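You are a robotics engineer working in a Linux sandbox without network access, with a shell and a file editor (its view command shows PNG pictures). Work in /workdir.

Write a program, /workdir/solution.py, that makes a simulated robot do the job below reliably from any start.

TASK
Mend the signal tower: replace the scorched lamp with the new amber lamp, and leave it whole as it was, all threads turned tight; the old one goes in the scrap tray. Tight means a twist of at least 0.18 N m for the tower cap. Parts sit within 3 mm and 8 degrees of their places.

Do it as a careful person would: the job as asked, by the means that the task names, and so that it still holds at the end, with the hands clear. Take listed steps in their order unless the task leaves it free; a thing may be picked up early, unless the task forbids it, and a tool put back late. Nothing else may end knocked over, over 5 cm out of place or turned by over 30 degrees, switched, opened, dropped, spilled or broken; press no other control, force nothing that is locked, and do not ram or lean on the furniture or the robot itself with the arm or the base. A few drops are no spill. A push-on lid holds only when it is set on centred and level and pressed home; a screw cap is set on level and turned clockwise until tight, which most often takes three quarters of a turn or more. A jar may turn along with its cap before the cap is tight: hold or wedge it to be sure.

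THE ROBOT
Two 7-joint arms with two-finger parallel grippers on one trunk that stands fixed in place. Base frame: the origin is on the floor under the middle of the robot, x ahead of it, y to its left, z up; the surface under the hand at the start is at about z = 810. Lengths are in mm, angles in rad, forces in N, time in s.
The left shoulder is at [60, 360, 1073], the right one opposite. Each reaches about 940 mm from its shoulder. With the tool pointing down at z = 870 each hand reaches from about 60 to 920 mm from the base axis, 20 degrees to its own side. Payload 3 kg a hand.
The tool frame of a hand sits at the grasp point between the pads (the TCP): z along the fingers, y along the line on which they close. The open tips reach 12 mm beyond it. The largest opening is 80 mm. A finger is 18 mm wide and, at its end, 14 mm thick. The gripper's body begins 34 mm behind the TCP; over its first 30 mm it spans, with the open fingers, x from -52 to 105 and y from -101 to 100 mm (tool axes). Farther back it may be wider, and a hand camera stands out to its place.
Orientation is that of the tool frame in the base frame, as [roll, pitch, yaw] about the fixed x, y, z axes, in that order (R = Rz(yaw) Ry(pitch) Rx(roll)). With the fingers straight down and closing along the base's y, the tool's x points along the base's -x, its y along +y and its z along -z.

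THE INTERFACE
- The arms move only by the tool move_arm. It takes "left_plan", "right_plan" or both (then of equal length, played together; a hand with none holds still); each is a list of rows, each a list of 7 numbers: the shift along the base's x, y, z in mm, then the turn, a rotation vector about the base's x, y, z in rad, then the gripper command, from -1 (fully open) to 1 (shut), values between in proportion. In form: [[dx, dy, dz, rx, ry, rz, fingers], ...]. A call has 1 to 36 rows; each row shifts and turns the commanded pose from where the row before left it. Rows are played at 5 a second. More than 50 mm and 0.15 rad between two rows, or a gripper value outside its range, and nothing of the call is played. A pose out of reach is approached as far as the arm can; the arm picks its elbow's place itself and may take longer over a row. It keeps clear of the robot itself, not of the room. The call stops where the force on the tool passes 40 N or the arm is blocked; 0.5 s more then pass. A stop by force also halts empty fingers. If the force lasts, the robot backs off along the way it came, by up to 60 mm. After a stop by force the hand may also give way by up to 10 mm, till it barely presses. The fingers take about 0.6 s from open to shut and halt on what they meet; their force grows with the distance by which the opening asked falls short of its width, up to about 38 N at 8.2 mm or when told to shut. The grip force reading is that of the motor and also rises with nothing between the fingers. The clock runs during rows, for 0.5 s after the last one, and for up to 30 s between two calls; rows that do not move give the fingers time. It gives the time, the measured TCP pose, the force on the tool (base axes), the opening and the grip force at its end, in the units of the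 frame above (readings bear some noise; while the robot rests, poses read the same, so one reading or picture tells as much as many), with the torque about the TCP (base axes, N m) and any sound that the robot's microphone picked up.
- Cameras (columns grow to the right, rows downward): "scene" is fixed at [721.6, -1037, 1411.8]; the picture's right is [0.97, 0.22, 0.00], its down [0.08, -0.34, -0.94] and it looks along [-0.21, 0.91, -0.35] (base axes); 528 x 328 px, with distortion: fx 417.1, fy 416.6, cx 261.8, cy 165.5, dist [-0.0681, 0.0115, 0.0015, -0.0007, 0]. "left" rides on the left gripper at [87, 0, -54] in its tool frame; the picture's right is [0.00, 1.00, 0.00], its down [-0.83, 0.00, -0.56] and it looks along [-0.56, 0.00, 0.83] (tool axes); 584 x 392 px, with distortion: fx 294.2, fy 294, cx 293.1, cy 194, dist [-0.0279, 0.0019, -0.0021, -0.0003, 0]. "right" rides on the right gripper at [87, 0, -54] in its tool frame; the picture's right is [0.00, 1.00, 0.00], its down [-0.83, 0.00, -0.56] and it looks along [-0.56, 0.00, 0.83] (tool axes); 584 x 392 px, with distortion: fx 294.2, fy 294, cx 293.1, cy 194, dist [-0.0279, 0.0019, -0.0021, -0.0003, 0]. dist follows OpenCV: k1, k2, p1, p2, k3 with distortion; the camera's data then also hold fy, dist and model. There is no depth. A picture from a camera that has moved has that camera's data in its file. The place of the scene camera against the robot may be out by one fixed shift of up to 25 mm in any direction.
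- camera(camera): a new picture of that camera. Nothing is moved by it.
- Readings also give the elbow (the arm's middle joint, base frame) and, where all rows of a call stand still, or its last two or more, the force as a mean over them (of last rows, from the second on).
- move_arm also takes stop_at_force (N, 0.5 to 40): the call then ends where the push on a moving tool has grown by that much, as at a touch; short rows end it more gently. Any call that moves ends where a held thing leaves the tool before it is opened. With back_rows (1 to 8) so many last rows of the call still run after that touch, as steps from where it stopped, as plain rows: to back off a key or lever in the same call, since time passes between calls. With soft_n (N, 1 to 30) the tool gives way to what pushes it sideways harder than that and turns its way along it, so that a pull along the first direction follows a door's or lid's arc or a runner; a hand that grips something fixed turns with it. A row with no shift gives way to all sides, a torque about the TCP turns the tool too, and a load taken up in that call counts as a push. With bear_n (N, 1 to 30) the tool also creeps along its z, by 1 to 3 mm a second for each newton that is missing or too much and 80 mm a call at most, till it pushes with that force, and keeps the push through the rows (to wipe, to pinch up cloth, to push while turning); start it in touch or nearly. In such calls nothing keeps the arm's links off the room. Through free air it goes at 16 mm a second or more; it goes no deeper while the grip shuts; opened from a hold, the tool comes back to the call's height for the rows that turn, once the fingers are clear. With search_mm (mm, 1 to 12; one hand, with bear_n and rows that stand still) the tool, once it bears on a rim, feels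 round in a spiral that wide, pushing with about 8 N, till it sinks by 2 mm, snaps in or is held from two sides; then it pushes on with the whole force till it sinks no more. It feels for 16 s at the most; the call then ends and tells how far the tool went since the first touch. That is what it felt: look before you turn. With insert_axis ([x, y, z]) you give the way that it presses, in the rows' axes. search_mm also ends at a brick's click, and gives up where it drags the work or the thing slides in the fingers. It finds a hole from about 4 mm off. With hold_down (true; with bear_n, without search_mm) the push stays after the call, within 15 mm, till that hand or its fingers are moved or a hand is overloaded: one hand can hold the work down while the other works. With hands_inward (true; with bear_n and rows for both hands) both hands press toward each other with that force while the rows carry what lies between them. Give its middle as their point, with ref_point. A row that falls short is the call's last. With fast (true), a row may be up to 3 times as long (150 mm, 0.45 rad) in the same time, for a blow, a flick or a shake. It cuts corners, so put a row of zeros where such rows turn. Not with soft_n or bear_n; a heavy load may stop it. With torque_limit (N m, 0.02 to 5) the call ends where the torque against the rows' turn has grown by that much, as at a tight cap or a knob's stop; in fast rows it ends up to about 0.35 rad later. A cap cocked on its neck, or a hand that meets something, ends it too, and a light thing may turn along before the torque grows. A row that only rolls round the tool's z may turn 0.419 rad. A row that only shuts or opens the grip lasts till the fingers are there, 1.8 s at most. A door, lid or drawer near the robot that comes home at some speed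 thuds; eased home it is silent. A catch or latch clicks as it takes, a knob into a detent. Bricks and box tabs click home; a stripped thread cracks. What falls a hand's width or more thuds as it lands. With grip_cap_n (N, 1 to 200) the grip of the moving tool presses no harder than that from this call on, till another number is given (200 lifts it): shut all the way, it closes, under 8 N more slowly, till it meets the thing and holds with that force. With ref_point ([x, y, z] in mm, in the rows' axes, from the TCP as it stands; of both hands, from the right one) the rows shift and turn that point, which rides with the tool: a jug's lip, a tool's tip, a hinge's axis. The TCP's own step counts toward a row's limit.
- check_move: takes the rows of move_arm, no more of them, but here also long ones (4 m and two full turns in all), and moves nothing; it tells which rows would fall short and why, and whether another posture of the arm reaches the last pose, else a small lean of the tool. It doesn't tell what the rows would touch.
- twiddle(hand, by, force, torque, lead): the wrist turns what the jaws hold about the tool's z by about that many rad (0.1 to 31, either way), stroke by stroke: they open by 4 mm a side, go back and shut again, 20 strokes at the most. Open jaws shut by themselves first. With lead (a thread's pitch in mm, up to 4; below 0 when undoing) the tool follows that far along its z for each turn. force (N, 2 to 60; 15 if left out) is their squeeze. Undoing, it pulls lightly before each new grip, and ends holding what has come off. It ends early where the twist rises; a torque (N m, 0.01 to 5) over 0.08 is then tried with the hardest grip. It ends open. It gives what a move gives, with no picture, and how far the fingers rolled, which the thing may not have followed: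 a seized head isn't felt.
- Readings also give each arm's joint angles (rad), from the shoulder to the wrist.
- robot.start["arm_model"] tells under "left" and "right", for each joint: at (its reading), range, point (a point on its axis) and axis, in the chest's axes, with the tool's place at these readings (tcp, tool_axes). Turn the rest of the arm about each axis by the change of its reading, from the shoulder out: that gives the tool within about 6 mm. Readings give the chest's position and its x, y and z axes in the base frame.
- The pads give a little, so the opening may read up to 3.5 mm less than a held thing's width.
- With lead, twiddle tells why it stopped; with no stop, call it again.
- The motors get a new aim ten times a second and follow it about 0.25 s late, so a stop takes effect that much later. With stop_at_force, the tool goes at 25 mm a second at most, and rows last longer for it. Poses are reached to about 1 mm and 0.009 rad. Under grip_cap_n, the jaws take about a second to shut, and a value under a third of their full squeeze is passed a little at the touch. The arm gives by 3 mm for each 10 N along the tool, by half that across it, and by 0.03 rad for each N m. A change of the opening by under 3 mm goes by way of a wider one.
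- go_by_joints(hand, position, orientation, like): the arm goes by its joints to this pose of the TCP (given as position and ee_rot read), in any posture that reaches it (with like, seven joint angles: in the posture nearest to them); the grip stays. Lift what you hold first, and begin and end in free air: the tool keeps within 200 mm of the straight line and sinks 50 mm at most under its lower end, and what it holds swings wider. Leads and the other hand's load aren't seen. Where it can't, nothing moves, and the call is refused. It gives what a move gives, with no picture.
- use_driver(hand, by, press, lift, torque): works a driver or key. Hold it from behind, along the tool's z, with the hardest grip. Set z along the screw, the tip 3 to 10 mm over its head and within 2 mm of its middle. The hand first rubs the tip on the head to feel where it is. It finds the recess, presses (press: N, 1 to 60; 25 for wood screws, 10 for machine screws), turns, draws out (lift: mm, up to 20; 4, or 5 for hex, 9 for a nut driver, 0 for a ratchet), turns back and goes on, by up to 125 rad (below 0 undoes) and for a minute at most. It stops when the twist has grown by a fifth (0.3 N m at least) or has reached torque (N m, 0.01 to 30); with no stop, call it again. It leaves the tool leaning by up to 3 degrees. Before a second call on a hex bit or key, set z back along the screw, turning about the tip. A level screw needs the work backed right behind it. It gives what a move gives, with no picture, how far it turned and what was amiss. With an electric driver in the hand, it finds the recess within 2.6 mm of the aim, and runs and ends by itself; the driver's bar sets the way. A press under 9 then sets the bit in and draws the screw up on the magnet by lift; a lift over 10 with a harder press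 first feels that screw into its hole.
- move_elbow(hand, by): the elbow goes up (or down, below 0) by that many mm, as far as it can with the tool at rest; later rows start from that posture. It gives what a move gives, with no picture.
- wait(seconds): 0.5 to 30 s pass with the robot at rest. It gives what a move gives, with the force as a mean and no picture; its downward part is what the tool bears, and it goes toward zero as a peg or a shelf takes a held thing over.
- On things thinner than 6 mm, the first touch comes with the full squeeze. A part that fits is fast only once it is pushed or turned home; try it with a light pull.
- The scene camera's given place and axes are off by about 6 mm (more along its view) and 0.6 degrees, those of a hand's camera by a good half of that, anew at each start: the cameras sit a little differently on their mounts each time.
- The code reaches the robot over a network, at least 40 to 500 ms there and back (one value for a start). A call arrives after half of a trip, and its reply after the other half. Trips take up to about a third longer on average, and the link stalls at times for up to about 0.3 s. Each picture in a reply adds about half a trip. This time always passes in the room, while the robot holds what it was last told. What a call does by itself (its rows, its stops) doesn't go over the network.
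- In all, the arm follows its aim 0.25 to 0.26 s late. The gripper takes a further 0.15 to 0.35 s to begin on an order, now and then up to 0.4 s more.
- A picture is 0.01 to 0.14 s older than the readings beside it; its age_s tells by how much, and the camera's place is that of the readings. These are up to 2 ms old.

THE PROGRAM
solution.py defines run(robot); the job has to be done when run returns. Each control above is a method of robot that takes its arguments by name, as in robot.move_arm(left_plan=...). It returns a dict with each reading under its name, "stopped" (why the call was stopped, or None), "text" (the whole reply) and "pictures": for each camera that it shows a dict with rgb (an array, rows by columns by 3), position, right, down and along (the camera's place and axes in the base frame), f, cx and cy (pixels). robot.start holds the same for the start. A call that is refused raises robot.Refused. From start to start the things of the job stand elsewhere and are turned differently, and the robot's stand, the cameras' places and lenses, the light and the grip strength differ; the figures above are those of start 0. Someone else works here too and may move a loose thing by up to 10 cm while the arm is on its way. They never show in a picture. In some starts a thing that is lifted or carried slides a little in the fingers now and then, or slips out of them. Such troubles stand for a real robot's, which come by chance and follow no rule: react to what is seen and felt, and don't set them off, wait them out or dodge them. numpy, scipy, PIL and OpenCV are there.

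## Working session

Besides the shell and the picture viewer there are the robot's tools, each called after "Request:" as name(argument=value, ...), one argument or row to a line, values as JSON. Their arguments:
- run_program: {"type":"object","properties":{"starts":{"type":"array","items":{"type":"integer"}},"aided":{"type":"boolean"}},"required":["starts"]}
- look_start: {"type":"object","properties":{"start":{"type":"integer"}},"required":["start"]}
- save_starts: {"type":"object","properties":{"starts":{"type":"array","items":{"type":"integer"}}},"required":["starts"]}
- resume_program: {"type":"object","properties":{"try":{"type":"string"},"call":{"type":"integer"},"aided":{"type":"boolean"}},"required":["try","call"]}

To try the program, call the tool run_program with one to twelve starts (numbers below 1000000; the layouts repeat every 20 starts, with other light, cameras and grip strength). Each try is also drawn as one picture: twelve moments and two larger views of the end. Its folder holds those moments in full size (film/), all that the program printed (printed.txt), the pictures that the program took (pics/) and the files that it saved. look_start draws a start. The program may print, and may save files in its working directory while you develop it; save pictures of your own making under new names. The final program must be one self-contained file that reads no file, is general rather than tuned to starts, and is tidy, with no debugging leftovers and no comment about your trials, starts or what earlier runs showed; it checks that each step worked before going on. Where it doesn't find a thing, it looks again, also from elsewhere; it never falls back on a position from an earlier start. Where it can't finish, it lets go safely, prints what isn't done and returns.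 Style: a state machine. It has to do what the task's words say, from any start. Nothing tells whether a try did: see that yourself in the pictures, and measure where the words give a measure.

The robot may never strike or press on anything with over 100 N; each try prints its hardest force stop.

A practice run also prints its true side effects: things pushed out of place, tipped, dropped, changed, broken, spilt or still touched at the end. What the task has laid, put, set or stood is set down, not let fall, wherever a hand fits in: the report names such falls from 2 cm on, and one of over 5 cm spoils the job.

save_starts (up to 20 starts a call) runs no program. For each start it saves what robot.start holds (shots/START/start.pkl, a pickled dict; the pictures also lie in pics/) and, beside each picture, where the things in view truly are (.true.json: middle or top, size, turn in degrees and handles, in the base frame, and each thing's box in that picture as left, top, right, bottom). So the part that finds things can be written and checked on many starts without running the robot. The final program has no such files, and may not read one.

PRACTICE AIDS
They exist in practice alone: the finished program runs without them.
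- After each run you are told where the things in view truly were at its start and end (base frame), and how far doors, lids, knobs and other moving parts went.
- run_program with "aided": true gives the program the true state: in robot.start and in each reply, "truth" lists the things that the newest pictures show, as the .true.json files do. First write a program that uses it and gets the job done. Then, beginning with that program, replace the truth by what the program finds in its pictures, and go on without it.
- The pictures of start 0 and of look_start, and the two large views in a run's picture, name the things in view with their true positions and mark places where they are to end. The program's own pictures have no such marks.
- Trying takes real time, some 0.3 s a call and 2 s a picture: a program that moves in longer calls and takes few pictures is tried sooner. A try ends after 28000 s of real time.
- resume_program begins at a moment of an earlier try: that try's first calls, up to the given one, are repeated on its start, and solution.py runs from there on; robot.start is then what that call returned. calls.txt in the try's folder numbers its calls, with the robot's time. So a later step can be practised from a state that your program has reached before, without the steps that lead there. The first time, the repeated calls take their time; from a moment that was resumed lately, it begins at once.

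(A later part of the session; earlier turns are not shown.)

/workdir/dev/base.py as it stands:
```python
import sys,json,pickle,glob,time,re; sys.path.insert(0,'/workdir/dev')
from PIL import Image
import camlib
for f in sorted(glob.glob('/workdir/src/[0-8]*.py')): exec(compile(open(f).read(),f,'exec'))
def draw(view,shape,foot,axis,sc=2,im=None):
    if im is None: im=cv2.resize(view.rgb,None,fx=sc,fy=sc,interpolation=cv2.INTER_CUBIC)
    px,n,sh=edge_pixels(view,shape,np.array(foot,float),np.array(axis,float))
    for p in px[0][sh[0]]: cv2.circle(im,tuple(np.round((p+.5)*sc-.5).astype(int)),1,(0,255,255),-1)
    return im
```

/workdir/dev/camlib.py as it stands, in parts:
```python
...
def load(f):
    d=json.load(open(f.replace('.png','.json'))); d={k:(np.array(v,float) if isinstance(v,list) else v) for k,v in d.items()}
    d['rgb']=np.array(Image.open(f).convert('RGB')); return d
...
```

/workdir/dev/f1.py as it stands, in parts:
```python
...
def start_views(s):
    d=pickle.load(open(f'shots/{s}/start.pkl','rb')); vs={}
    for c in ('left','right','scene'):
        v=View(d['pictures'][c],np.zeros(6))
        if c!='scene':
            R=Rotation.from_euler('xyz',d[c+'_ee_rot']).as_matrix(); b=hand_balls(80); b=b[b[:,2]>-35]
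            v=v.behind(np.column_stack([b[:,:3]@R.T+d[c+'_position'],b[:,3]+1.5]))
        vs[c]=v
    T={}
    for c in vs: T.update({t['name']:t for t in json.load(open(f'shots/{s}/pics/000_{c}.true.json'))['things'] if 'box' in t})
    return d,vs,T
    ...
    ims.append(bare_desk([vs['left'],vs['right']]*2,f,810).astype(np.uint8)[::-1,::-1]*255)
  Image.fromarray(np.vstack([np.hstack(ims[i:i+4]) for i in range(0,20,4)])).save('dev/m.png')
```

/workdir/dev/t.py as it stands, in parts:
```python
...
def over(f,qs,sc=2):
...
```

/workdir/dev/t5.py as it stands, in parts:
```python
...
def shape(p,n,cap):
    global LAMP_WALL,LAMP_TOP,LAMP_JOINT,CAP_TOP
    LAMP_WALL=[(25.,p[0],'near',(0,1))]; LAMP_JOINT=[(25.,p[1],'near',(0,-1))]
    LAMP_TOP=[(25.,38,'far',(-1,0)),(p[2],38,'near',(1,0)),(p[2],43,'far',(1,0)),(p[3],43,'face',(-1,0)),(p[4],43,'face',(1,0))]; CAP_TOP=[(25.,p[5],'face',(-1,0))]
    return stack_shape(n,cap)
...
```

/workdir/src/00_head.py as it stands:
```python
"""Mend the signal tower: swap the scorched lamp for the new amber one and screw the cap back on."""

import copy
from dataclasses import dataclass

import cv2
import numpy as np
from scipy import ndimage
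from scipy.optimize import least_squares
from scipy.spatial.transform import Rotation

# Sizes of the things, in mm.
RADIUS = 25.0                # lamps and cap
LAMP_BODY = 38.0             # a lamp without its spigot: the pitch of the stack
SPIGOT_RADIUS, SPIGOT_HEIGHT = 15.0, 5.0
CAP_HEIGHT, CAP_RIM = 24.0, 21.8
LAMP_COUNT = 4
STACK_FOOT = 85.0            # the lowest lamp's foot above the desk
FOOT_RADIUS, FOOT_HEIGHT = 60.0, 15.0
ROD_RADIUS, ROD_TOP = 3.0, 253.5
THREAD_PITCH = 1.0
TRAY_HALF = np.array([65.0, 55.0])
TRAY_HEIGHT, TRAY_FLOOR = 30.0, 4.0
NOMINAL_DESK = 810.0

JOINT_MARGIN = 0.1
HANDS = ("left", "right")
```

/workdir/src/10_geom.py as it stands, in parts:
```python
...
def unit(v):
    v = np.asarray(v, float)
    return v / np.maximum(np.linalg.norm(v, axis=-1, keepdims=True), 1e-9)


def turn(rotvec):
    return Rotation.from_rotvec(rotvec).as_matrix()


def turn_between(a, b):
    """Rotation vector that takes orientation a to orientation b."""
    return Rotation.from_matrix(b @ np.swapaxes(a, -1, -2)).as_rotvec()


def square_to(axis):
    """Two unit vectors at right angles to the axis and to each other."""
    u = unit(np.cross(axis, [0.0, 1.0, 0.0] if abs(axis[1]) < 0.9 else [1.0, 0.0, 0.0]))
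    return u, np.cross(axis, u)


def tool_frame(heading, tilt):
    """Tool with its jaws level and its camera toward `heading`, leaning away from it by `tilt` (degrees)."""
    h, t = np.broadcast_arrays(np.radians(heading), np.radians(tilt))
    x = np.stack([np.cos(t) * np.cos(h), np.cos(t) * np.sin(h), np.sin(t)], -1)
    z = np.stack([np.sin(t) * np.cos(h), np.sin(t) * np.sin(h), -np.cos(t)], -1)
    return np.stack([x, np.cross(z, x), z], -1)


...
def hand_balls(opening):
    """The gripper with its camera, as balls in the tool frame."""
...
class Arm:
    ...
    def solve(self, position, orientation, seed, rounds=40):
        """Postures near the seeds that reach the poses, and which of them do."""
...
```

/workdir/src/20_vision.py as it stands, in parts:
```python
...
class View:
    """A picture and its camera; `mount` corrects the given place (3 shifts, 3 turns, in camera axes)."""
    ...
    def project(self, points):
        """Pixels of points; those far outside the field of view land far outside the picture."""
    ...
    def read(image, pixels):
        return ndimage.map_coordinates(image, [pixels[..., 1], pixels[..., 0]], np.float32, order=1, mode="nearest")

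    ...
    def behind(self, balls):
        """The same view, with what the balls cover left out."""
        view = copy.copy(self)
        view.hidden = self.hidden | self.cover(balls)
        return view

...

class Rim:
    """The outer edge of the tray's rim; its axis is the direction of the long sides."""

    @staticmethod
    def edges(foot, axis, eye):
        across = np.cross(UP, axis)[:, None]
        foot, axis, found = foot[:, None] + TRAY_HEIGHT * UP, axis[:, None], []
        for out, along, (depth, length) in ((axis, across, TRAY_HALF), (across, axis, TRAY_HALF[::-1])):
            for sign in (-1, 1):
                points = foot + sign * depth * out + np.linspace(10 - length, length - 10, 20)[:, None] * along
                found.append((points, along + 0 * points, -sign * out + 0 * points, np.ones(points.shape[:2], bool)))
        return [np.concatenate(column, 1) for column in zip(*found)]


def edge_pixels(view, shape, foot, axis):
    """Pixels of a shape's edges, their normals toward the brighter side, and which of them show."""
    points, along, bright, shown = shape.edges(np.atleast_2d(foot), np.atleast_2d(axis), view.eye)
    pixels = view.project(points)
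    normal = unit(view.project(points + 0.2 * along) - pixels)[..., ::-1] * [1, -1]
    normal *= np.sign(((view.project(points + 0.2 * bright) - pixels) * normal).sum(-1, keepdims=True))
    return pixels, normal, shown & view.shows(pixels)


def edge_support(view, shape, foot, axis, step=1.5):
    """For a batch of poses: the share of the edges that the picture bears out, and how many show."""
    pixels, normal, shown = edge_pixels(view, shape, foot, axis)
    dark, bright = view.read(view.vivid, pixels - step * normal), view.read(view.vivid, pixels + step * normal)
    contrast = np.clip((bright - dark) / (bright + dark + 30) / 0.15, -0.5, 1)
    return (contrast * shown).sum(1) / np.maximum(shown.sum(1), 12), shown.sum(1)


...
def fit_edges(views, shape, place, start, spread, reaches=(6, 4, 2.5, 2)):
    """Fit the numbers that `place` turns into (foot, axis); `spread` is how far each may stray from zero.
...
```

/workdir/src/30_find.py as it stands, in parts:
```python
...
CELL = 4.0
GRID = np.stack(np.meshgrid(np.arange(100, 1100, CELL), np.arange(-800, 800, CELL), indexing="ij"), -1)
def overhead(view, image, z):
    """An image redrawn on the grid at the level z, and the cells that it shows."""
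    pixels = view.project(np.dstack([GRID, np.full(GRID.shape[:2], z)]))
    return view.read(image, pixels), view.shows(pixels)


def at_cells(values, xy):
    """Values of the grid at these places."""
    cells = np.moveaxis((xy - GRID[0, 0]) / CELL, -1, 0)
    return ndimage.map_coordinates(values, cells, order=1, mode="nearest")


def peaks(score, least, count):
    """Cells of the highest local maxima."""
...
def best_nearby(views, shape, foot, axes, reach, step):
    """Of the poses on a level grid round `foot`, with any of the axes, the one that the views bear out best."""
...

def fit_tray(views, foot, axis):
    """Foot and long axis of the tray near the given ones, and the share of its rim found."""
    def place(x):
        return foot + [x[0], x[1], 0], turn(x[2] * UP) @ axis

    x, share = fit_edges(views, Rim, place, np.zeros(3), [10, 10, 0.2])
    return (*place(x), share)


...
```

```bash
cd /workdir; python3 - <<'E'
import json,collections
for s in range(20):
    o=[]
    for c in ('scene','left','right'):
        T=json.load(open(f'shots/{s}/pics/000_{c}.true.json'))['things']
        o.append(''.join(k for k,f in (('T',lambda t:t['name']=='scrap tray' and 'centre' in t),('B',lambda t:'base' in t['name'])) if any(f(t) for t in T)))
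    print(s,o,end='; ')
E
sed -i "s/T.update({t\['name'\]:t for t in json.load(open(f'shots\/{s}\/pics\/000_{c}.true.json'))\['things'\] if 'box' in t})/T.update({t['name']:dict(t,centre=t.get('centre',t.get('top'))) for t in json.load(open(f'shots\/{s}\/pics\/000_{c}.true.json'))['things']})/" dev/f1.py; time python3 dev/f1.py
```

```text
0 ['TB', 'TB', 'TB']; 1 ['', '', '']; 2 ['', '', '']; 3 ['T', 'T', 'T']; 4 ['B', 'B', 'B']; 5 ['T', 'T', 'T']; 6 ['', '', '']; 7 ['T', 'T', 'T']; 8 ['', '', '']; 9 ['', '', '']; 10 ['', '', '']; 11 ['T', 'T', 'T']; 12 ['', '', '']; 13 ['', '', '']; 14 ['', '', '']; 15 ['', '', '']; 16 ['', '', '']; 17 ['', '', '']; 18 ['', '', '']; 19 ['', '', '']; 0 [-3.7 -0.4 -3.5] 1.1 [None, ([1.6, -2.5], 87)] 2.6 [('blue', 0.04), ('green', 0.03), ('amber', 0.22), ('red', 0.03)]
1 [-1.3 -0.9  5.2] 1.0 [None, ([-4.2, 2.4], 87)] 2.8 [('blue', 0.01), ('green', 0.03), ('amber', 0.21), ('red', 0.02)]
2 [-2.7  0.4  6.5] 0.9 [None, ([-2.3, -1.2], 87)] 2.5 [('blue', 0.0), ('green', 0.0), ('amber', 0.2), ('red', 0.0)]
3 [ 0.7 -1.4 -3.9] 1.0 [([-4.3, 4.3], 86), ([-0.1, 1.5], 87)] 2.1 [('blue', 0.05), ('green', 0.02), ('amber', 0.19), ('red', 0.0)]
4 [ 4.9  3.6 -4.2] 1.2 [None, ([-1.6, -1.5], 87)] 2.8 [('blue', 0.0), ('green', 0.0), ('amber', 0.21), ('red', 0.0)]
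5 [ 0.1 -3.2  2.4] 1.1 [None, None] 3.3 [('blue', 0.01), ('green', 0.0), ('amber', 0.18), ('red', 0.0)]
6 [-4.2 -0.3  0.4] 1.3 [([-6.3, 0.8], 87), None] 3.1 [('blue', 0.0), ('green', 0.0), ('amber', 0.19), ('red', 0.0)]
7 [ 3.9  5.  -9.8] 1.5 [([-2.8, 17.8], 87), ([1.1, -7.8], 86)] 2.9 [('blue', 0.01), ('green', 0.0), ('amber', 0.2), ('red', 0.0)]
8 [-8.1  1.9  0.8] 1.1 [None, ([0.3, 2.4], 87)] 2.9 [('blue', 0.03), ('green', 0.01), ('amber', 0.22), ('red', 0.0)]
9 [ 0.4  1.2 -2.6] 1.5 [([-0.6, 5.5], 87), ([2.3, -0.6], 87)] 2.6 [('blue', 0.02), ('green', 0.0), ('amber', 0.18), ('red', 0.0)]
10 [-2.9 -1.   4.7] 1.2 [None, None] 2.9 [('blue', 0.02), ('green', 0.01), ('amber', 0.19), ('red', 0.01)]
11 [-3.6 -0.4 -1.6] 1.4 [None, ([1.3, 0.8], 87)] 3.3 [('blue', 0.07), ('green', 0.01), ('amber', 0.24), ('red', 0.05)]
12 [-3.9  0.5 -4.3] 1.3 [([-7.9, 6.9], 87), None] 3.5 [('blue', 0.12), ('green', 0.04), ('amber', 0.19), ('red', 0.04)]
13 [-0.6 -7.7 -0.1] 1.1 [None, ([-0.8, -3.3], 87)] 2.8 [('blue', 0.01), ('green', 0.0), ('amber', 0.18), ('red', 0.0)]
14 [-1.1 -1.4 -2.8] 1.4 [None, ([0.7, -2.4], 87)] 3.3 [('blue', 0.0), ('green', 0.0), ('amber', 0.19), ('red', 0.0)]
15 [0.1 1.1 3.4] 1.2 [None, ([0.2, -5.1], 87)] 3.0 [('blue', 0.02), ('green', 0.0), ('amber', 0.19), ('red', 0.0)]
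16 [ 0.6  0.7 -2.8] 1.0 [([-2.3, 3.6], 87), ([177.4, -283.7], -1)] 2.6 [('blue', 0.0), ('green', 0.0), ('amber', 0.17), ('red', 0.0)]
17 [-0.1 -3.1 -0.4] 1.3 [([-2.0, -1.7], 87), ([2.5, -2.6], 87)] 2.6 [('blue', 0.0), ('green', 0.0), ('amber', 0.2), ('red', 0.0)]
18 [ 2.   0.6 -5.7] 1.2 [([-1.7, 4.7], 87), ([1.9, -5.3], 88)] 2.3 [('blue', 0.0), ('green', 0.0), ('amber', 0.17), ('red', 0.0)]
19 [ 0.6  0.8 -8.1] 1.3 [([-4.3, 28.5], 87), None] 3.0 [('blue', 0.12), ('green', 0.0), ('amber', 0.14), ('red', 0.0)]
real	1m34.169s
user	1m33.637s
sys	0m0.606s
```

```bash
cd /workdir; cp dev/m.png dev/desk.png; cat > dev/f2.py <<'E'
__name__='x'; exec(open('dev/f1.py').read())
ims=[]
for s,c in [(0,'right'),(5,'right'),(6,'right'),(10,'right'),(12,'right'),(19,'right'),(16,'right'),(7,'left'),(19,'left'),(5,'left'),(1,'left'),(2,'left')]:
    d,vs,T=start_views(s); v=vs[c]; t=np.array(T['scrap tray']['centre']); t[2]=810
    ax=turn(np.radians(87)*UP)[:,0]
    f,a,sh=fit_tray([v],t,ax); print(s,c,(f-t).round(1),round(sh,2),edge_support(v,Rim,f,a))
    im=draw(v,Rim,f,a,sc=3); p=(v.project(t+[0,0,20])*3).astype(int)
    im=np.pad(im,((300,300),(300,300),(0,0))); ims.append(im[p[1]+100:p[1]+500,p[0]+100:p[0]+500])
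Image.fromarray(np.vstack([np.hstack(ims[i:i+4]) for i in range(0,12,4)])).save('dev/m.png')
E
python3 dev/f2.py
```

```text
0 right [ 1.6 -2.5  0. ] 0.96 (array([0.93639622]), array([80]))
5 right [-3.3 -0.6  0. ] 0.98 (array([0.99899025]), array([80]))
6 right [-1.2  0.8  0. ] 0.95 (array([0.88827429]), array([80]))
10 right [-5.2  0.2  0. ] 0.44 (array([0.40909491]), array([80]))
12 right [3.8 3.1 0. ] 0.52 (array([0.75598559]), array([80]))
19 right [-1.8 -0.7  0. ] 0.45 (array([0.34347155]), array([80]))
16 right [-1.5 -3.   0. ] 0.5 (array([0.74699516]), array([80]))
7 left [-4.5  0.1  0. ] 0.32 (array([0.42727747]), array([80]))
19 left [-5.1 11.1  0. ] 0.97 (array([0.78314909]), array([61]))
5 left [-0.  -5.1  0. ] 0.44 (array([0.67396178]), array([80]))
1 left [-2.3 -2.4  0. ] 0.41 (array([0.79331484]), array([80]))
2 left [ 2.2 -3.4  0. ] 0.61 (array([0.63144321]), array([80]))
```

View /workdir/dev/m.png

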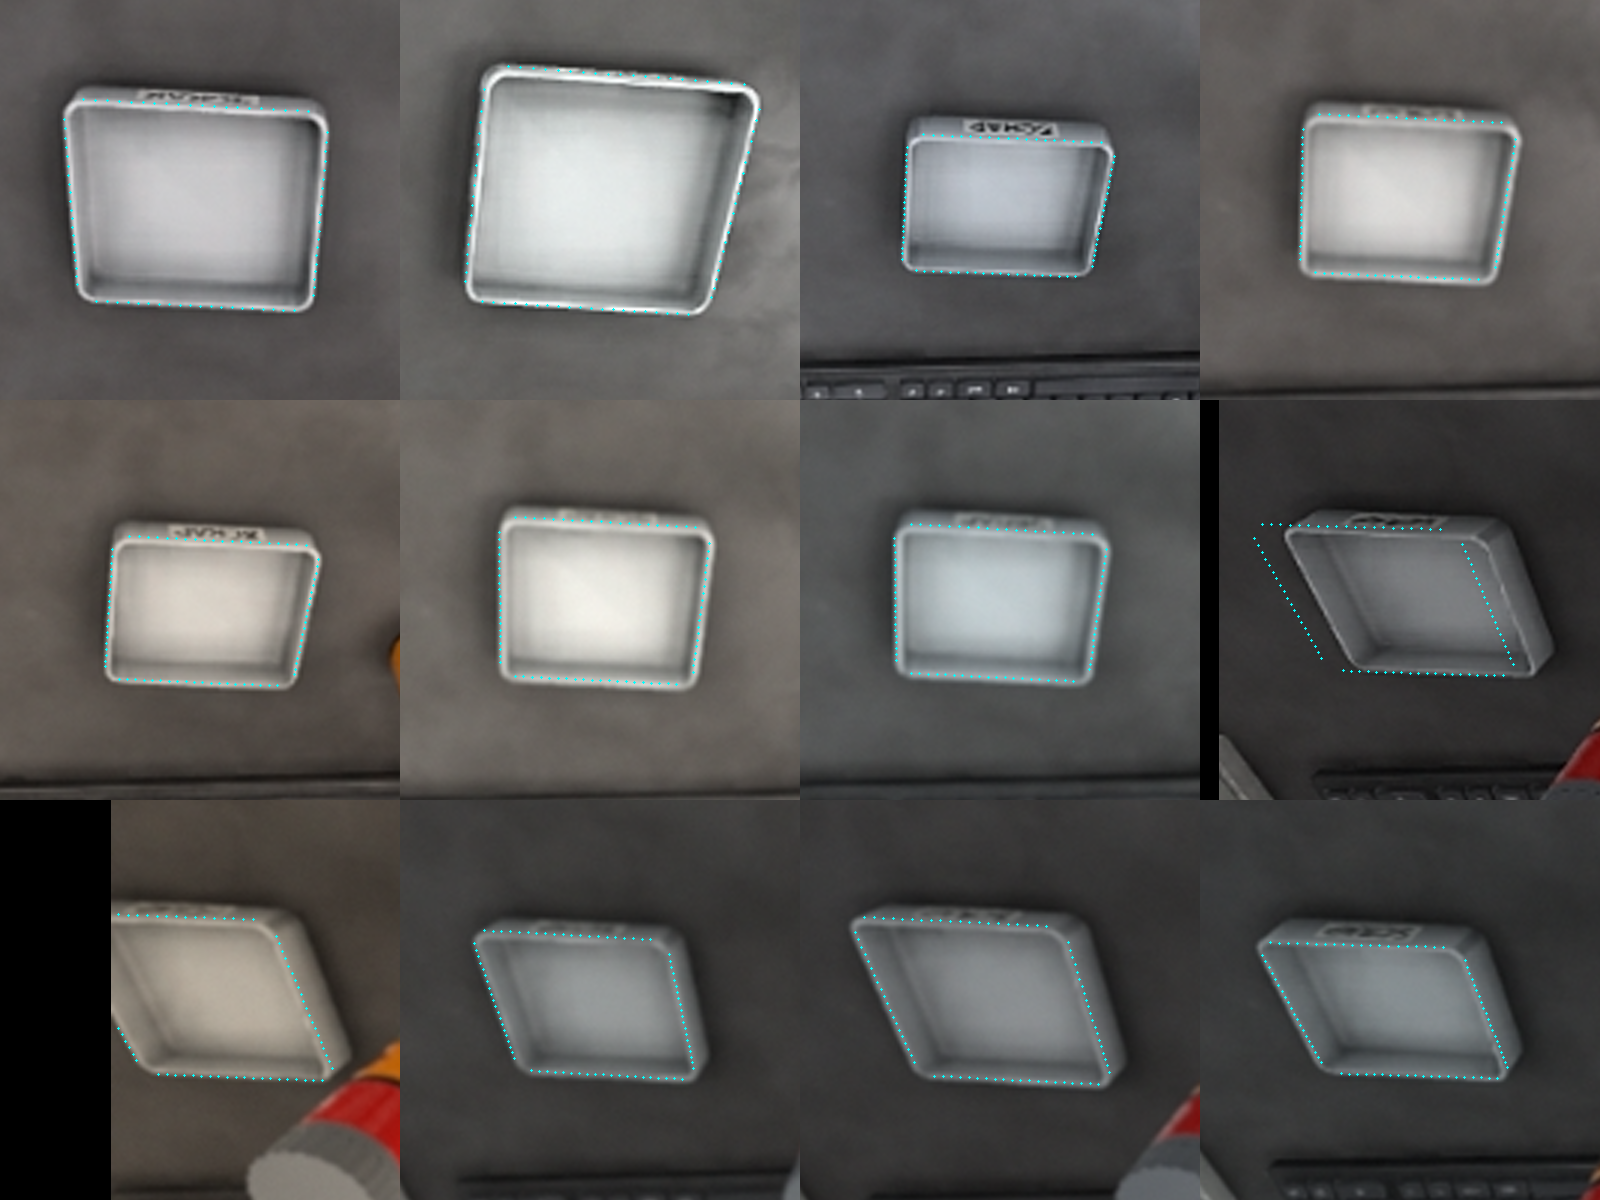

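View /workdir/dev/desk.png

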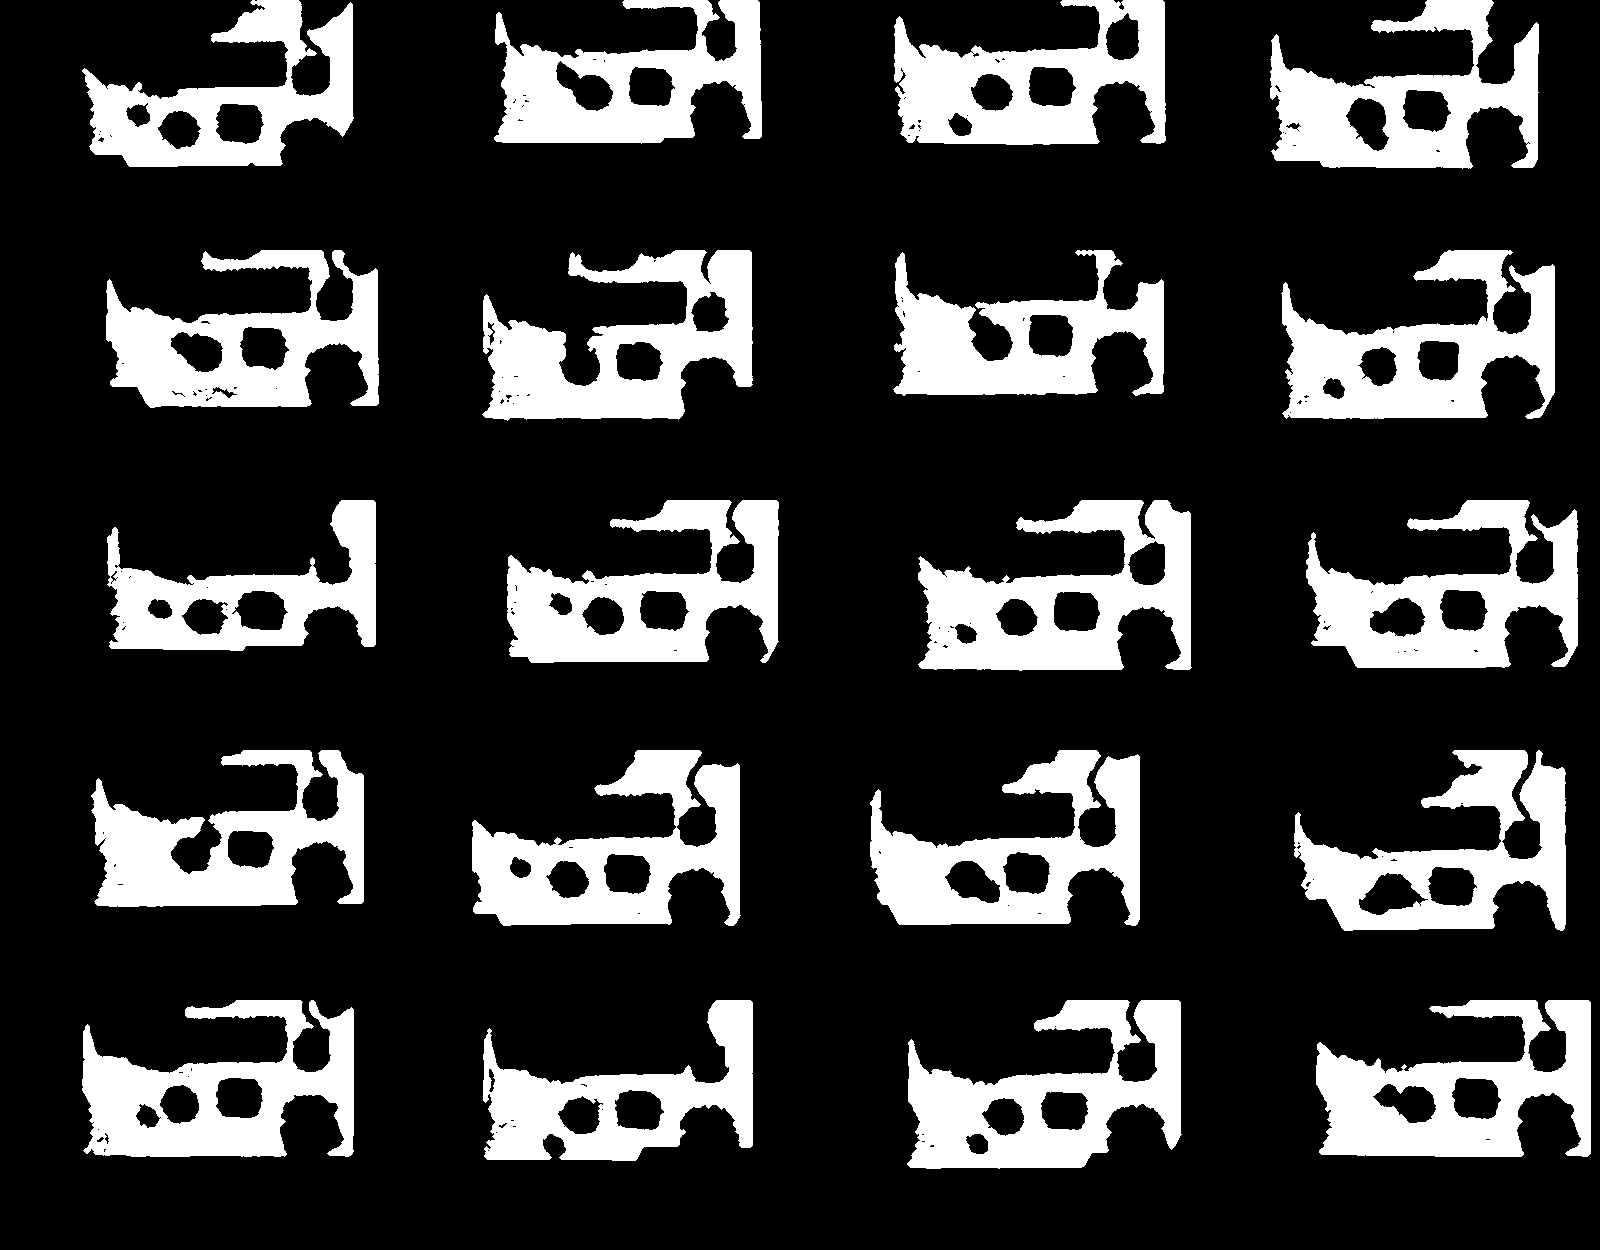

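```bash
cd /workdir; python3 - <<'E'
s=open('src/20_vision.py').read()
a=s.index("class Rim"); b=s.index("def edge_pixels")
s=s[:a]+'''class Tray:
    """The outline of the tray; its axis is the direction of the long sides."""

    @staticmethod
    def edges(foot, axis, eye):
        across = np.cross(UP, axis)[:, None]
        foot, axis, found = foot[:, None], axis[:, None], []
        for out, along, (depth, length) in ((axis, across, TRAY_HALF), (across, axis, TRAY_HALF[::-1])):
            for outward in (-out, out):
                facing = ((eye - foot) * outward).sum(-1, keepdims=True) > depth
                points = foot + depth * outward + np.linspace(10 - length, length - 10, 20)[:, None] * along
                found.append((points + ~facing * TRAY_HEIGHT * UP, along + 0 * points, 0 * points - outward,
                              np.ones(points.shape[:2], bool)))
        return [np.concatenate(column, 1) for column in zip(*found)]


'''+s[b:]
open('src/20_vision.py','w').write(s)
s=open('src/30_find.py').read()
a=s.index("def fit_tray")
s=s[:a]+'''def light_patches(view, z, size, count):
    """Places at the level z where a patch of about this size is lighter than what surrounds it."""
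    tone, shown = overhead(view, np.log(view.grey + 10), z)

    def mean(reach):
        return (ndimage.gaussian_filter(tone * shown, reach / CELL)
                / np.maximum(ndimage.gaussian_filter(shown.astype(np.float32), reach / CELL), 1e-3))

    return [GRID[cell] for cell in peaks(shown * (mean(0.25 * size) - mean(0.5 * size)), 0.04, count)]


def fit_tray(view, foot, axis):
    """Foot and long axis of the tray near the given ones, or None if it isn't there."""
    def place(x):
        return foot + [x[0], x[1], 0], turn(x[2] * UP) @ axis

    found = place(fit_edges([view], Tray, place, np.zeros(3), [10, 10, 0.2])[0])
    support, shown = edge_support(view, Tray, *found, 2.0)
    return found if support[0] > 0.85 and shown[0] > 55 else None


def find_tray(view, desk):
    """Foot and long axis of the tray, or None."""
    axes = [turn(angle * UP)[:, 0] for angle in np.radians(np.arange(0, 180, 7.5))]
    for xy in light_patches(view, desk + TRAY_HEIGHT / 2, 2 * TRAY_HALF[1], 6):
        found = fit_tray(view, *best_nearby([view], Tray, np.append(xy, desk), axes, 16, 4))
        if found:
            return found
    return None
'''
open('src/30_find.py','w').write(s)
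E
cat > dev/f2.py <<'E'
__name__='x'; exec(open('dev/f1.py').read())
for s in range(20):
  d,vs,T=start_views(s); o=[]
  for c in ('left','right'):
    v=vs[c]; t=np.array(T['scrap tray']['centre']); t[2]=810; t0=time.time()
    r=find_tray(v,810)
    ax=turn(np.radians(87)*UP)[:,0]
    o.append((None if r is None else ((r[0]-t)[:2].round(1).tolist(),round(np.degrees(np.arctan2(r[1][1],r[1][0]))),edge_support(v,Tray,*r,2.)[0].round(2).item()),edge_support(v,Tray,t,ax)[1].item(),round(time.time()-t0,1)))
  print(s,o)
E
python3 dev/f2.py
```

```text
0 [(None, 47, 1.8), (([2.9, -2.6], 87, 1.0), 80, 1.7)]
1 [(([0.7, -6.5], 86, 1.0), 80, 0.6), (([-1.6, 3.6], 89, 0.97), 80, 1.4)]
2 [(([4.6, -7.6], 87, 1.0), 80, 1.5), (([-1.4, 0.1], 87, 0.99), 80, 0.7)]
3 [(([-2.3, -1.1], 86, 0.87), 80, 0.7), (([3.0, 1.4], 87, 1.0), 80, 1.3)]
4 [(([5.3, 4.3], 87, 0.97), 57, 0.7), (([1.1, -1.6], 87, 1.0), 80, 0.7)]
5 [(([3.6, -6.4], 87, 1.0), 80, 1.1), (([-1.9, 0.2], 87, 1.0), 80, 0.4)]
6 [(([-3.8, -3.9], 87, 1.0), 80, 0.7), (([2.9, 0.6], 87, 1.0), 80, 0.7)]
7 [(None, 80, 1.5), (([3.7, -7.8], 87, 1.0), 80, 2.1)]
8 [(None, 40, 1.9), (([1.8, 2.9], 87, 1.0), 80, 0.8)]
9 [(([1.1, 0.6], 87, 0.98), 73, 1.7), (([4.3, -0.7], 87, 1.0), 80, 0.5)]
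10 [(([0.9, -5.5], 87, 1.0), 80, 1.3), (None, 80, 2.5)]
11 [(None, 55, 1.7), (([3.9, 0.5], 87, 1.0), 80, 2.2)]
12 [(([-4.9, 1.6], 87, 0.88), 80, 0.7), (([8.2, 4.4], 87, 1.0), 80, 1.2)]
13 [(None, 45, 2.0), (([0.6, -3.4], 87, 1.0), 80, 0.8)]
14 [(None, 49, 2.1), (([2.0, -2.4], 87, 1.0), 80, 0.7)]
15 [(None, 49, 2.2), (([1.4, -5.1], 87, 1.0), 80, 0.4)]
16 [(([0.9, -1.0], 87, 1.0), 80, 0.8), (([2.5, -3.2], 86, 0.92), 80, 1.1)]
17 [(([-0.6, -6.1], 87, 1.0), 76, 1.2), (([3.8, -2.7], 87, 1.0), 80, 0.4)]
18 [(([0.7, 0.4], 87, 1.0), 80, 0.5), (([4.4, -5.5], 88, 1.0), 80, 1.2)]
19 [(None, 59, 2.1), (None, 80, 2.2)]
```

```bash
cd /workdir; cat >> src/30_find.py <<'E'


@dataclass(eq=False)
class Part:
    """A lamp or the cap (which has no colour). Its foot is None while its place is unknown or a hand holds it."""

    name: str
    colour: str = None
    foot: np.ndarray = None
    axis: np.ndarray = None
    burnt: bool = False

    @property
    def height(self):
        return LAMP_BODY + SPIGOT_HEIGHT if self.colour else CAP_HEIGHT

    @property
    def waist(self):
        """Height above the foot at which it is gripped."""
        return 27.0 if self.colour else 16.0

    @property
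    def shape(self):
        return LAMP if self.colour else CAP

    @property
    def middle(self):
        return self.foot + self.height / 2 * self.axis

    def balls(self, foot, axis):
        return np.append(foot + self.height / 2 * axis, np.hypot(RADIUS, self.height / 2))[None]

    def likeness(self, view, foot, axis):
        """How well the picture bears out this part in this pose, from 0 to 1."""
        support, shown = edge_support(view, self.shape, foot, axis)
        z, angle = (a.reshape(-1, 1) for a in np.meshgrid([0.3, 0.5, 0.7], np.linspace(0, 2 * np.pi, 12)))
        u, v = square_to(axis)
        body = foot + z * self.height * axis + 0.8 * RADIUS * (np.cos(angle) * u + np.sin(angle) * v)
        pixels = view.project(body)
        coloured = view.read(view.coloured(self.colour), pixels).mean()
        if shown[0] < 25 or (coloured < 0.15 if self.colour else coloured > 0.5):
            return 0.0
        return max(support[0], 0.0)


def fit_part(view, part, foot, axis):
    """Pose of a part at rest near the given one, and its likeness there."""
    lying = abs(axis[2]) < 0.5

    def place(x):
        swung = turn(lying * x[3] * UP) @ axis
        return foot + x[:3] + part.height / 2 * (axis - swung), swung

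    found = place(fit_edges([view], part.shape, place, np.zeros(4), [5, 5, 0.2, 0.2])[0])
    return (*found, part.likeness(view, *found))


def find_part(view, part, desk):
    """Pose of a part that stands or lies on the desk, or None."""
    if part.colour:
        coloured, shown = overhead(view, view.coloured(part.colour), desk + RADIUS)
        places = [GRID[cell] for cell in peaks(ndimage.gaussian_filter(1.0 * coloured * shown, 15 / CELL), 0.15, 3)]
    else:
        places = light_patches(view, desk + CAP_RIM, 2 * RADIUS, 8)
    for xy in places:
        *pose, likeness = fit_part(view, part, *best_nearby([view], part.shape, np.append(xy, desk), [UP], 21, 1.5))
        if likeness > 0.6:
            return pose
    return None
E
cat > src/40_room.py <<'E'


# ---------------------------------------------------------------- the room

UNKNOWN_HEIGHT = 360.0       # whatever isn't seen to be bare desk is taken to stand this high
TRUNK_RADIUS = 120.0


def outside(*gaps):
    """Distance from a solid, given the distances past each pair of its faces."""
    return np.sqrt(sum(np.maximum(gap, 0) ** 2 for gap in gaps)) + np.minimum(np.maximum.reduce(gaps), 0)


def from_cylinder(points, foot, axis, radius, height):
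    points = points - foot
    z = points @ axis
    return outside(np.sqrt(np.maximum((points * points).sum(-1) - z * z, 0)) - radius, np.maximum(-z, z - height))


class Room:
    """What is known of the desk and of the things on it."""

    def __init__(self):
        self.tower = None            # foot of the lowest lamp
        self.tray = None             # foot and long axis
        self.parts = []
        self.bare = np.zeros(GRID.shape[:2], bool)
        self.to_unknown = np.zeros(GRID.shape[:2])
        self.to_edge = np.zeros(GRID.shape[:2])

    @property
    def desk(self):
        return NOMINAL_DESK if self.tower is None else self.tower[2] - STACK_FOOT

    @property
    def rod_top(self):
        return self.desk + ROD_TOP

    def seat(self, level):
        return self.tower + level * LAMP_BODY * UP

    def on_rod(self, part):
        return part.foot is not None and np.linalg.norm((part.foot - self.tower)[:2]) < 12

    @property
    def stack(self):
        return sorted(filter(self.on_rod, self.parts), key=lambda part: part.foot[2])

    @property
    def loose(self):
        return [part for part in self.parts if part.foot is not None and not self.on_rod(part)]

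    def past_tray(self, xy):
        """Distance past the tray's outline; below zero inside it."""
        foot, axis = self.tray
        local = np.abs((xy - foot[:2]) @ np.array([axis, np.cross(UP, axis)])[:, :2].T) - TRAY_HALF
        return outside(local[..., 0], local[..., 1])

    def in_tray(self, part):
        return part.foot is not None and self.tray is not None and self.past_tray(part.middle[:2]) < -15

    def map_desk(self, bare):
        """Take over a map of the bare desk. The known things stand on desk too, and the floor before it is free."""
        bare = bare | (np.linalg.norm(GRID - self.tower[:2], axis=-1) < FOOT_RADIUS + 25)
        for part in self.loose:
            bare |= np.linalg.norm(GRID - part.middle[:2], axis=-1) < RADIUS + 25
        if self.tray:
            bare |= self.past_tray(GRID) < 25
        specks, _ = ndimage.label(~bare)
        self.bare = bare | (np.bincount(specks.ravel()) * CELL ** 2 < 500)[specks]
        front = np.where(self.bare.any(0), self.bare.argmax(0), len(GRID))
        before = np.arange(len(GRID))[:, None] < np.percentile(front[self.bare.any(0)], 30) + 40 / CELL
        self.to_unknown = CELL * ndimage.distance_transform_edt(self.bare | before)
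        self.to_edge = CELL * ndimage.distance_transform_edt(self.bare)

    def tower_balls(self):
        top = max([part.foot[2] + part.height for part in self.stack], default=self.tower[2])
        return bar(self.tower - 60 * UP, np.append(self.tower[:2], top - 12), RADIUS + 3)

    def gaps(self, centres, radii, leave_out=None):
        """For each row of balls, the least distance to each thing."""
        xy, z = centres[..., :2], centres[..., 2] - self.desk
        distances = [z, outside(at_cells(self.to_unknown, xy), z - UNKNOWN_HEIGHT),
                     np.linalg.norm(xy, axis=-1) - TRUNK_RADIUS]
        if self.tower is not None:
            foot = self.tower - STACK_FOOT * UP
            distances += [from_cylinder(centres, foot, UP, radius, height) for radius, height in
                          ((FOOT_RADIUS, FOOT_HEIGHT), (RADIUS, STACK_FOOT), (ROD_RADIUS, ROD_TOP))]
        if self.tray:
            distances.append(outside(np.abs(self.past_tray(xy) + 2) - 2, z - TRAY_HEIGHT))
        for part in self.parts:
            if part.foot is not None and part is not leave_out:
                body = min(part.height, LAMP_BODY)
                distances.append(from_cylinder(centres, part.foot, part.axis, RADIUS, body))
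        return np.stack([(distance - radii).min(-1) for distance in distances], -1)

    def free_spots(self, count):
        """The most open places on the desk near the tower."""
        from_tower = np.linalg.norm(GRID - self.tower[:2], axis=-1)
        spaces = [(self.to_edge, 55, 90), (self.to_unknown, 55, 140), (from_tower, FOOT_RADIUS + 45, 170)]
        spaces += [(np.linalg.norm(GRID - part.middle[:2], axis=-1), 85, 170) for part in self.loose]
        if self.tray:
            spaces.append((self.past_tray(GRID), 45, 120))
        score = -from_tower / 500
        for space, least, ample in spaces:
            score = np.where(space < least, -99, score - np.maximum((ample - space) / (ample - least), 0) ** 2)
        return [np.append(GRID[cell], self.desk) for cell in peaks(score, -50, count)]
E
cat > src/50_body.py <<'E'


# ---------------------------------------------------------------- the robot

FULL_OPENING = 80.0
ROLL_STEP = 0.39


class Trouble(Exception):
    """A step did not go as planned."""


@dataclass
class Grip:
    """A part in a hand, with its foot and axis in the tool frame."""

    hand: str
    part: Part
    foot: np.ndarray
    axis: np.ndarray

    @property
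    def tilt(self):
        """The tool's tilt at which the part is upright."""
        return np.degrees(np.arctan2(self.axis[0], -self.axis[2]))


class Body:
    """The robot's latest readings and its elementary moves."""

    def __init__(self, robot):
        self.robot, self.readings = robot, robot.start
        start = robot.start
        self.arms = {hand: Arm(start["arm_model"][hand], np.array(start["chest position"]), start["chest axes"])
                     for hand in HANDS}
        self.mounts = {camera: np.zeros(6) for camera in (*HANDS, "scene")}
        self.openings = dict.fromkeys(HANDS, FULL_OPENING)
        self.grip = None
        position, orientation = self.pose("left")
        picture = start["pictures"]["left"]
        self.eye_in_tool = (picture["position"] - position) @ orientation
        self.sight_in_tool = picture["along"] @ orientation

    def pose(self, hand):
        rotation = Rotation.from_euler("xyz", self.readings[f"{hand}_ee_rot"])
        return np.array(self.readings[f"{hand}_position"], float), rotation.as_matrix()

    def joints(self, hand):
        return np.array(self.readings[f"{hand}_joint angles"], float)

    def width(self, hand):
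        return self.readings[f"{hand}_width"]

    def holds(self, hand):
        return self.openings[hand] == 0 and abs(self.width(hand) - 2 * RADIUS) < 4

    def call(self, control, **arguments):
        """Use a control; returns why it was stopped, or None."""
        try:
            self.readings = getattr(self.robot, control)(**arguments)
        except self.robot.Refused as refusal:
            raise Trouble(f"{control} was refused: {refusal}") from refusal
        return self.readings["stopped"]

    def rows(self, hand, count, shift=(0, 0, 0), rotation=(0, 0, 0), **options):
        """Spread a shift and a turn evenly over so many rows."""
        row = [*(np.concatenate([shift, rotation]) / count).tolist(), 1 - 2 * self.openings[hand] / FULL_OPENING]
        for done in range(0, count, 36):
            stopped = self.call("move_arm", **{f"{hand}_plan": [row] * min(36, count - done)}, **options)
            if stopped:
                return stopped
        return None

    def slide(self, hand, position, orientation=None, step=25.0, **options):
        """Go straight to a pose, by at most `step` mm a row."""
        here, frame = self.pose(hand)
        rotation = np.zeros(3) if orientation is None else turn_between(frame, orientation)
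        count = max(np.linalg.norm(position - here) / step, np.linalg.norm(rotation) / 0.1, 1)
        return self.rows(hand, int(np.ceil(count)), position - here, rotation, **options)

    def roll(self, hand, angle, rise=0.0, step=ROLL_STEP, **options):
        """Turn about the tool's z (above zero: anticlockwise seen from behind it), drawing back by `rise`."""
        back = -self.pose(hand)[1][:, 2]
        return self.rows(hand, int(np.ceil(abs(angle) / step)), rise * back, angle * back, **options)

    def set_fingers(self, hand, opening):
        if self.openings[hand] != opening:
            self.openings[hand] = opening
            self.rows(hand, 1)

    def swing(self, hand, q):
        """Go by the joints to a posture."""
        position, orientation = (a[0] for a in self.arms[hand].pose(q))
        stopped = self.call("go_by_joints", hand=hand, position=position.tolist(), like=q.tolist(),
                            orientation=Rotation.from_matrix(orientation).as_euler("xyz").tolist())
        if stopped:
            raise Trouble(f"the {hand} arm was stopped on its way: {stopped}")

    def in_tool(self, hand):
        """Balls of the hand and of what it holds."""
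        grip = self.grip
        if grip and grip.hand == hand:
            return np.vstack([hand_balls(2 * RADIUS), grip.part.balls(grip.foot, grip.axis)])
        return hand_balls(self.width(hand))

    def placed(self, hand, balls):
        position, orientation = self.pose(hand)
        return np.column_stack([balls[:, :3] @ orientation.T + position, balls[:, 3]])

    def view(self, camera, picture):
        """A picture taken where the arms are now, with what they cover left out."""
        balls = []
        for hand in HANDS:
            own = hand_balls(self.width(hand))
            if hand == camera:
                balls.append(self.placed(hand, own[own[:, 2] > -35] + [0, 0, 0, 1.5]))
            else:
                centres, radii, _ = self.arms[hand].balls(self.joints(hand), own)
                balls.append(np.column_stack([centres[0], radii]))
        return View(picture, self.mounts[camera]).behind(np.vstack(balls))

    def look(self, hand):
        self.call("wait", seconds=0.5)
        return self.view(hand, self.robot.camera(camera=hand)["pictures"][hand])
E
cat > src/60_plan.py <<'E'


# ---------------------------------------------------------------- planning

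HEADINGS = np.arange(-180, 180, 10.0)
SWIVELS = np.array([-0.9, -0.45, 0.0, 0.45, 0.9])
LEAST_GAP, ROUTE_GAP = 2.0, 20.0
ROLL_MARGIN = 0.5


@dataclass
class Stance:
    """A pose of the tool at its work, and the posture from which it comes straight down to it."""

    hand: str
    position: np.ndarray
    orientation: np.ndarray
    hover: np.ndarray
    cost: float


def cheapest(stances):
    return min(filter(None, stances), key=lambda stance: stance.cost, default=None)


def other(hand):
    return HANDS[1 - HANDS.index(hand)]


class Planner:
    """Chooses postures and routes that keep the arm clear. One arm works at a time, while the other rests."""

    def __init__(self, body, room):
        self.body, self.room = body, room
        self.rest = {}
        for hand, arm in body.arms.items():
            place = arm.shoulder * [1, 1.15, 1] + [300, 0, 200]
            self.rest[hand] = arm.solve(place, tool_frame(180, 0), [0, -0.6, 0, 2.2, 0, 1.5, 0])[0][0]

    def gaps(self, hand, q, in_tool, leave_out=None, other_at=None):
        """For each posture, the least distance to each thing in the room and to the other arm."""
        centres, radii, _ = self.body.arms[hand].balls(q, in_tool)
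        arm = self.body.arms[other(hand)]
        links = arm.links(self.rest[other(hand)] if other_at is None else other_at)
        elbow, wrist, tcp = ((links[j][0] @ point + links[j][1])[0]
                             for j, point in ((3, arm.points[3]), (5, arm.points[5]), (6, arm.tcp)))
        limbs = [from_cylinder(centres, a, unit(b - a), 0, np.linalg.norm(b - a)) - 130 - radii
                 for a, b in ((elbow, wrist), (wrist, tcp))]
        return np.column_stack([self.room.gaps(centres, radii, leave_out), np.minimum(*limbs).min(-1)])

    def postures(self, hand, positions, orientations):
        """Postures with the elbow in several places for each pose: the index of the pose, and the joints."""
        arm = self.body.arms[hand]
        index, swivel = (a.ravel() for a in np.meshgrid(np.arange(len(positions)), SWIVELS))
        side = np.sign(arm.shoulder[1])
        wrist = positions[index] - 200 * orientations[index, :, 2] - arm.shoulder
        bearing = np.arctan2(wrist[:, 1], wrist[:, 0])
        heading = np.arctan2(orientations[index, 0, 1], -orientations[index, 1, 1])
        middle = (arm.low[6] + arm.high[6]) / 2
        seed = np.tile([0.0, 0.3, 0.0, 1.9, 0.0, 1.0, 0.0], (len(index), 1))
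        seed[:, 0], seed[:, 2] = -side * bearing - swivel, 1.3 * swivel
        seed[:, 6] = (side * (heading - bearing - np.pi) - middle + np.pi) % (2 * np.pi) - np.pi + middle
        q, reached = arm.solve(positions[index], orientations[index], seed, 30)
        return index[reached], q[reached]

    def strain(self, hand, q):
        """Cost of postures near the joints' limits, nearly stretched, or with the elbow far over."""
        arm = self.body.arms[hand]
        spare = np.minimum(q - arm.low, arm.high - q)
        return (np.exp(-(spare - JOINT_MARGIN) / 0.12).sum(1) + np.exp((0.7 - q[:, 3]) / 0.15)
                + 0.15 * q[:, 2] ** 2 + 0.05 * q[:, 4] ** 2)

    def stance(self, hand, positions, orientations, lift, in_tool, leave_out=None, extra=0.0, roll_end=None):
        """The best of these poses to come down to from `lift` mm above, or None if none is clear.

        `extra` is a cost for each pose; `roll_end` asks for the last joint near that reading.
        """
        arm = self.body.arms[hand]
        index, q = self.postures(hand, positions, orientations)
        cost = np.broadcast_to(extra, len(positions))[index].astype(float)
        heights = np.linspace(0, lift, int(np.ceil(lift / 30)) + 1)
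        for height in heights:
            if not len(q):
                return None
            q, reached = arm.solve(positions[index] + height * UP, orientations[index], q, 10)
            gaps = self.gaps(hand, q, in_tool, leave_out)
            risk = np.exp(-np.maximum(gaps, 0) / 9).sum(1) + self.strain(hand, q)
            cost += risk if height == 0 else risk / len(heights)
            keep = np.flatnonzero(reached & (gaps.min(1) > LEAST_GAP))
            index, q, cost = index[keep], q[keep], cost[keep]
        if not len(q):
            return None
        cost += 0.02 * np.abs(q - self.body.joints(hand)).sum(1)
        if roll_end is not None:
            cost += np.abs(q[:, 6] - roll_end)
        best = cost.argmin()
        return Stance(hand, positions[index[best]], orientations[index[best]], q[best], cost[best])

    def roll_limit(self, hand, sense):
        """Reading of the last joint at which a stroke in this sense (above zero: anticlockwise) ends."""
        arm = self.body.arms[hand]
        return arm.high[6] - ROLL_MARGIN if sense * arm.shoulder[1] > 0 else arm.low[6] + ROLL_MARGIN

    def viewpoint(self, hand, target, distances, headings, tilts):
        """A stance from which the hand's camera looks at the target, past the tower if that isn't the target."""
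        distance, heading, tilt = (a.ravel() for a in np.meshgrid(distances, headings, tilts))
        orientations = tool_frame(heading, tilt)
        eyes = target - distance[:, None] * (orientations @ self.body.sight_in_tool)
        extra = distance / 300
        if self.room.tower is not None and np.linalg.norm((target - self.room.tower)[:2]) > FOOT_RADIUS:
            rays = np.linspace(eyes, target + 0 * eyes, 20)
            gap = from_cylinder(rays, self.room.tower - STACK_FOOT * UP, UP, RADIUS, ROD_TOP).min(0)
            extra = extra + 2 * np.exp(-gap / 15)
        return self.stance(hand, eyes - orientations @ self.body.eye_in_tool, orientations, 0,
                           self.body.in_tool(hand) + [0, 0, 0, 10], extra=extra)

    def route(self, hand, goal):
        """Postures through which the arm gets to the goal by its joints: the shortest clear way, over the top if need be."""
        arm, start, in_tool = self.body.arms[hand], self.body.joints(hand), self.body.in_tool(hand)
        other_at = self.body.joints(other(hand))
        nodes = [start, goal]
        for end in (start, goal):
            (position,), (orientation,) = arm.pose(end)
            for way in (UP, unit(UP - orientation[:, 2]), unit([-1, 0, 1])):
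                q = end
                for distance in np.arange(50, 401, 70):
                    (q,), (reached,) = arm.solve(position + distance * way, orientation, q, 15)
                    if reached:
                        nodes.append(q)
            nodes.append(np.append(self.rest[hand][:6], end[6]))
        nodes = np.array(nodes)
        gaps = self.gaps(hand, nodes, in_tool, other_at=other_at)
        wanted = np.maximum(np.minimum(gaps - 2, ROUTE_GAP), np.minimum(gaps[:2].min(0) - 1, LEAST_GAP))
        lengths = np.linalg.norm((nodes[:, None] - nodes) * [1, 1, 1, 1, 0.5, 0.5, 0.3], axis=-1) + 0.3
        lengths += np.add.outer(*[np.maximum(ROUTE_GAP - gaps.min(1), 0) / 40] * 2)
        cleared = set()
        while True:
            distances, before = dijkstra(lengths, indices=1, return_predecessors=True)
            if np.isinf(distances[0]):
                raise Trouble(f"no clear way for the {hand} arm")
            path = [0]
            while path[-1] != 1:
                path.append(before[path[-1]])
            for a, b in set(zip(path, path[1:])) - cleared:
                steps = np.linspace(nodes[a], nodes[b], int(np.abs(nodes[a] - nodes[b]).max() / 0.03) + 3)
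                if (self.gaps(hand, steps, in_tool, other_at=other_at) < np.minimum(wanted[a], wanted[b])).any():
                    lengths[a, b] = lengths[b, a] = np.inf
                    break
                cleared.add((a, b))
            else:
                return nodes[path]

    def travel(self, hand, goal):
        """Bring the arm to a posture, with the other one at rest."""
        for arm, q in ((other(hand), self.rest[other(hand)]), (hand, goal)):
            if np.abs(self.body.joints(arm) - q).max() > (0.005 if arm == hand else 0.15):
                path = self.route(arm, q)
                for a, b in zip(path, path[1:]):
                    for step in np.linspace(a, b, int(np.abs(b - a)[:6].max() / 1.2) + 2)[1:]:
                        self.body.swing(arm, step)
E
sed -i 's/from scipy.optimize import least_squares/from scipy.optimize import least_squares\nfrom scipy.sparse.csgraph import dijkstra/; s/^from dataclasses import dataclass/from dataclasses import dataclass\nfrom enum import Enum, auto/' src/00_head.py
```

```text
(no output)
```

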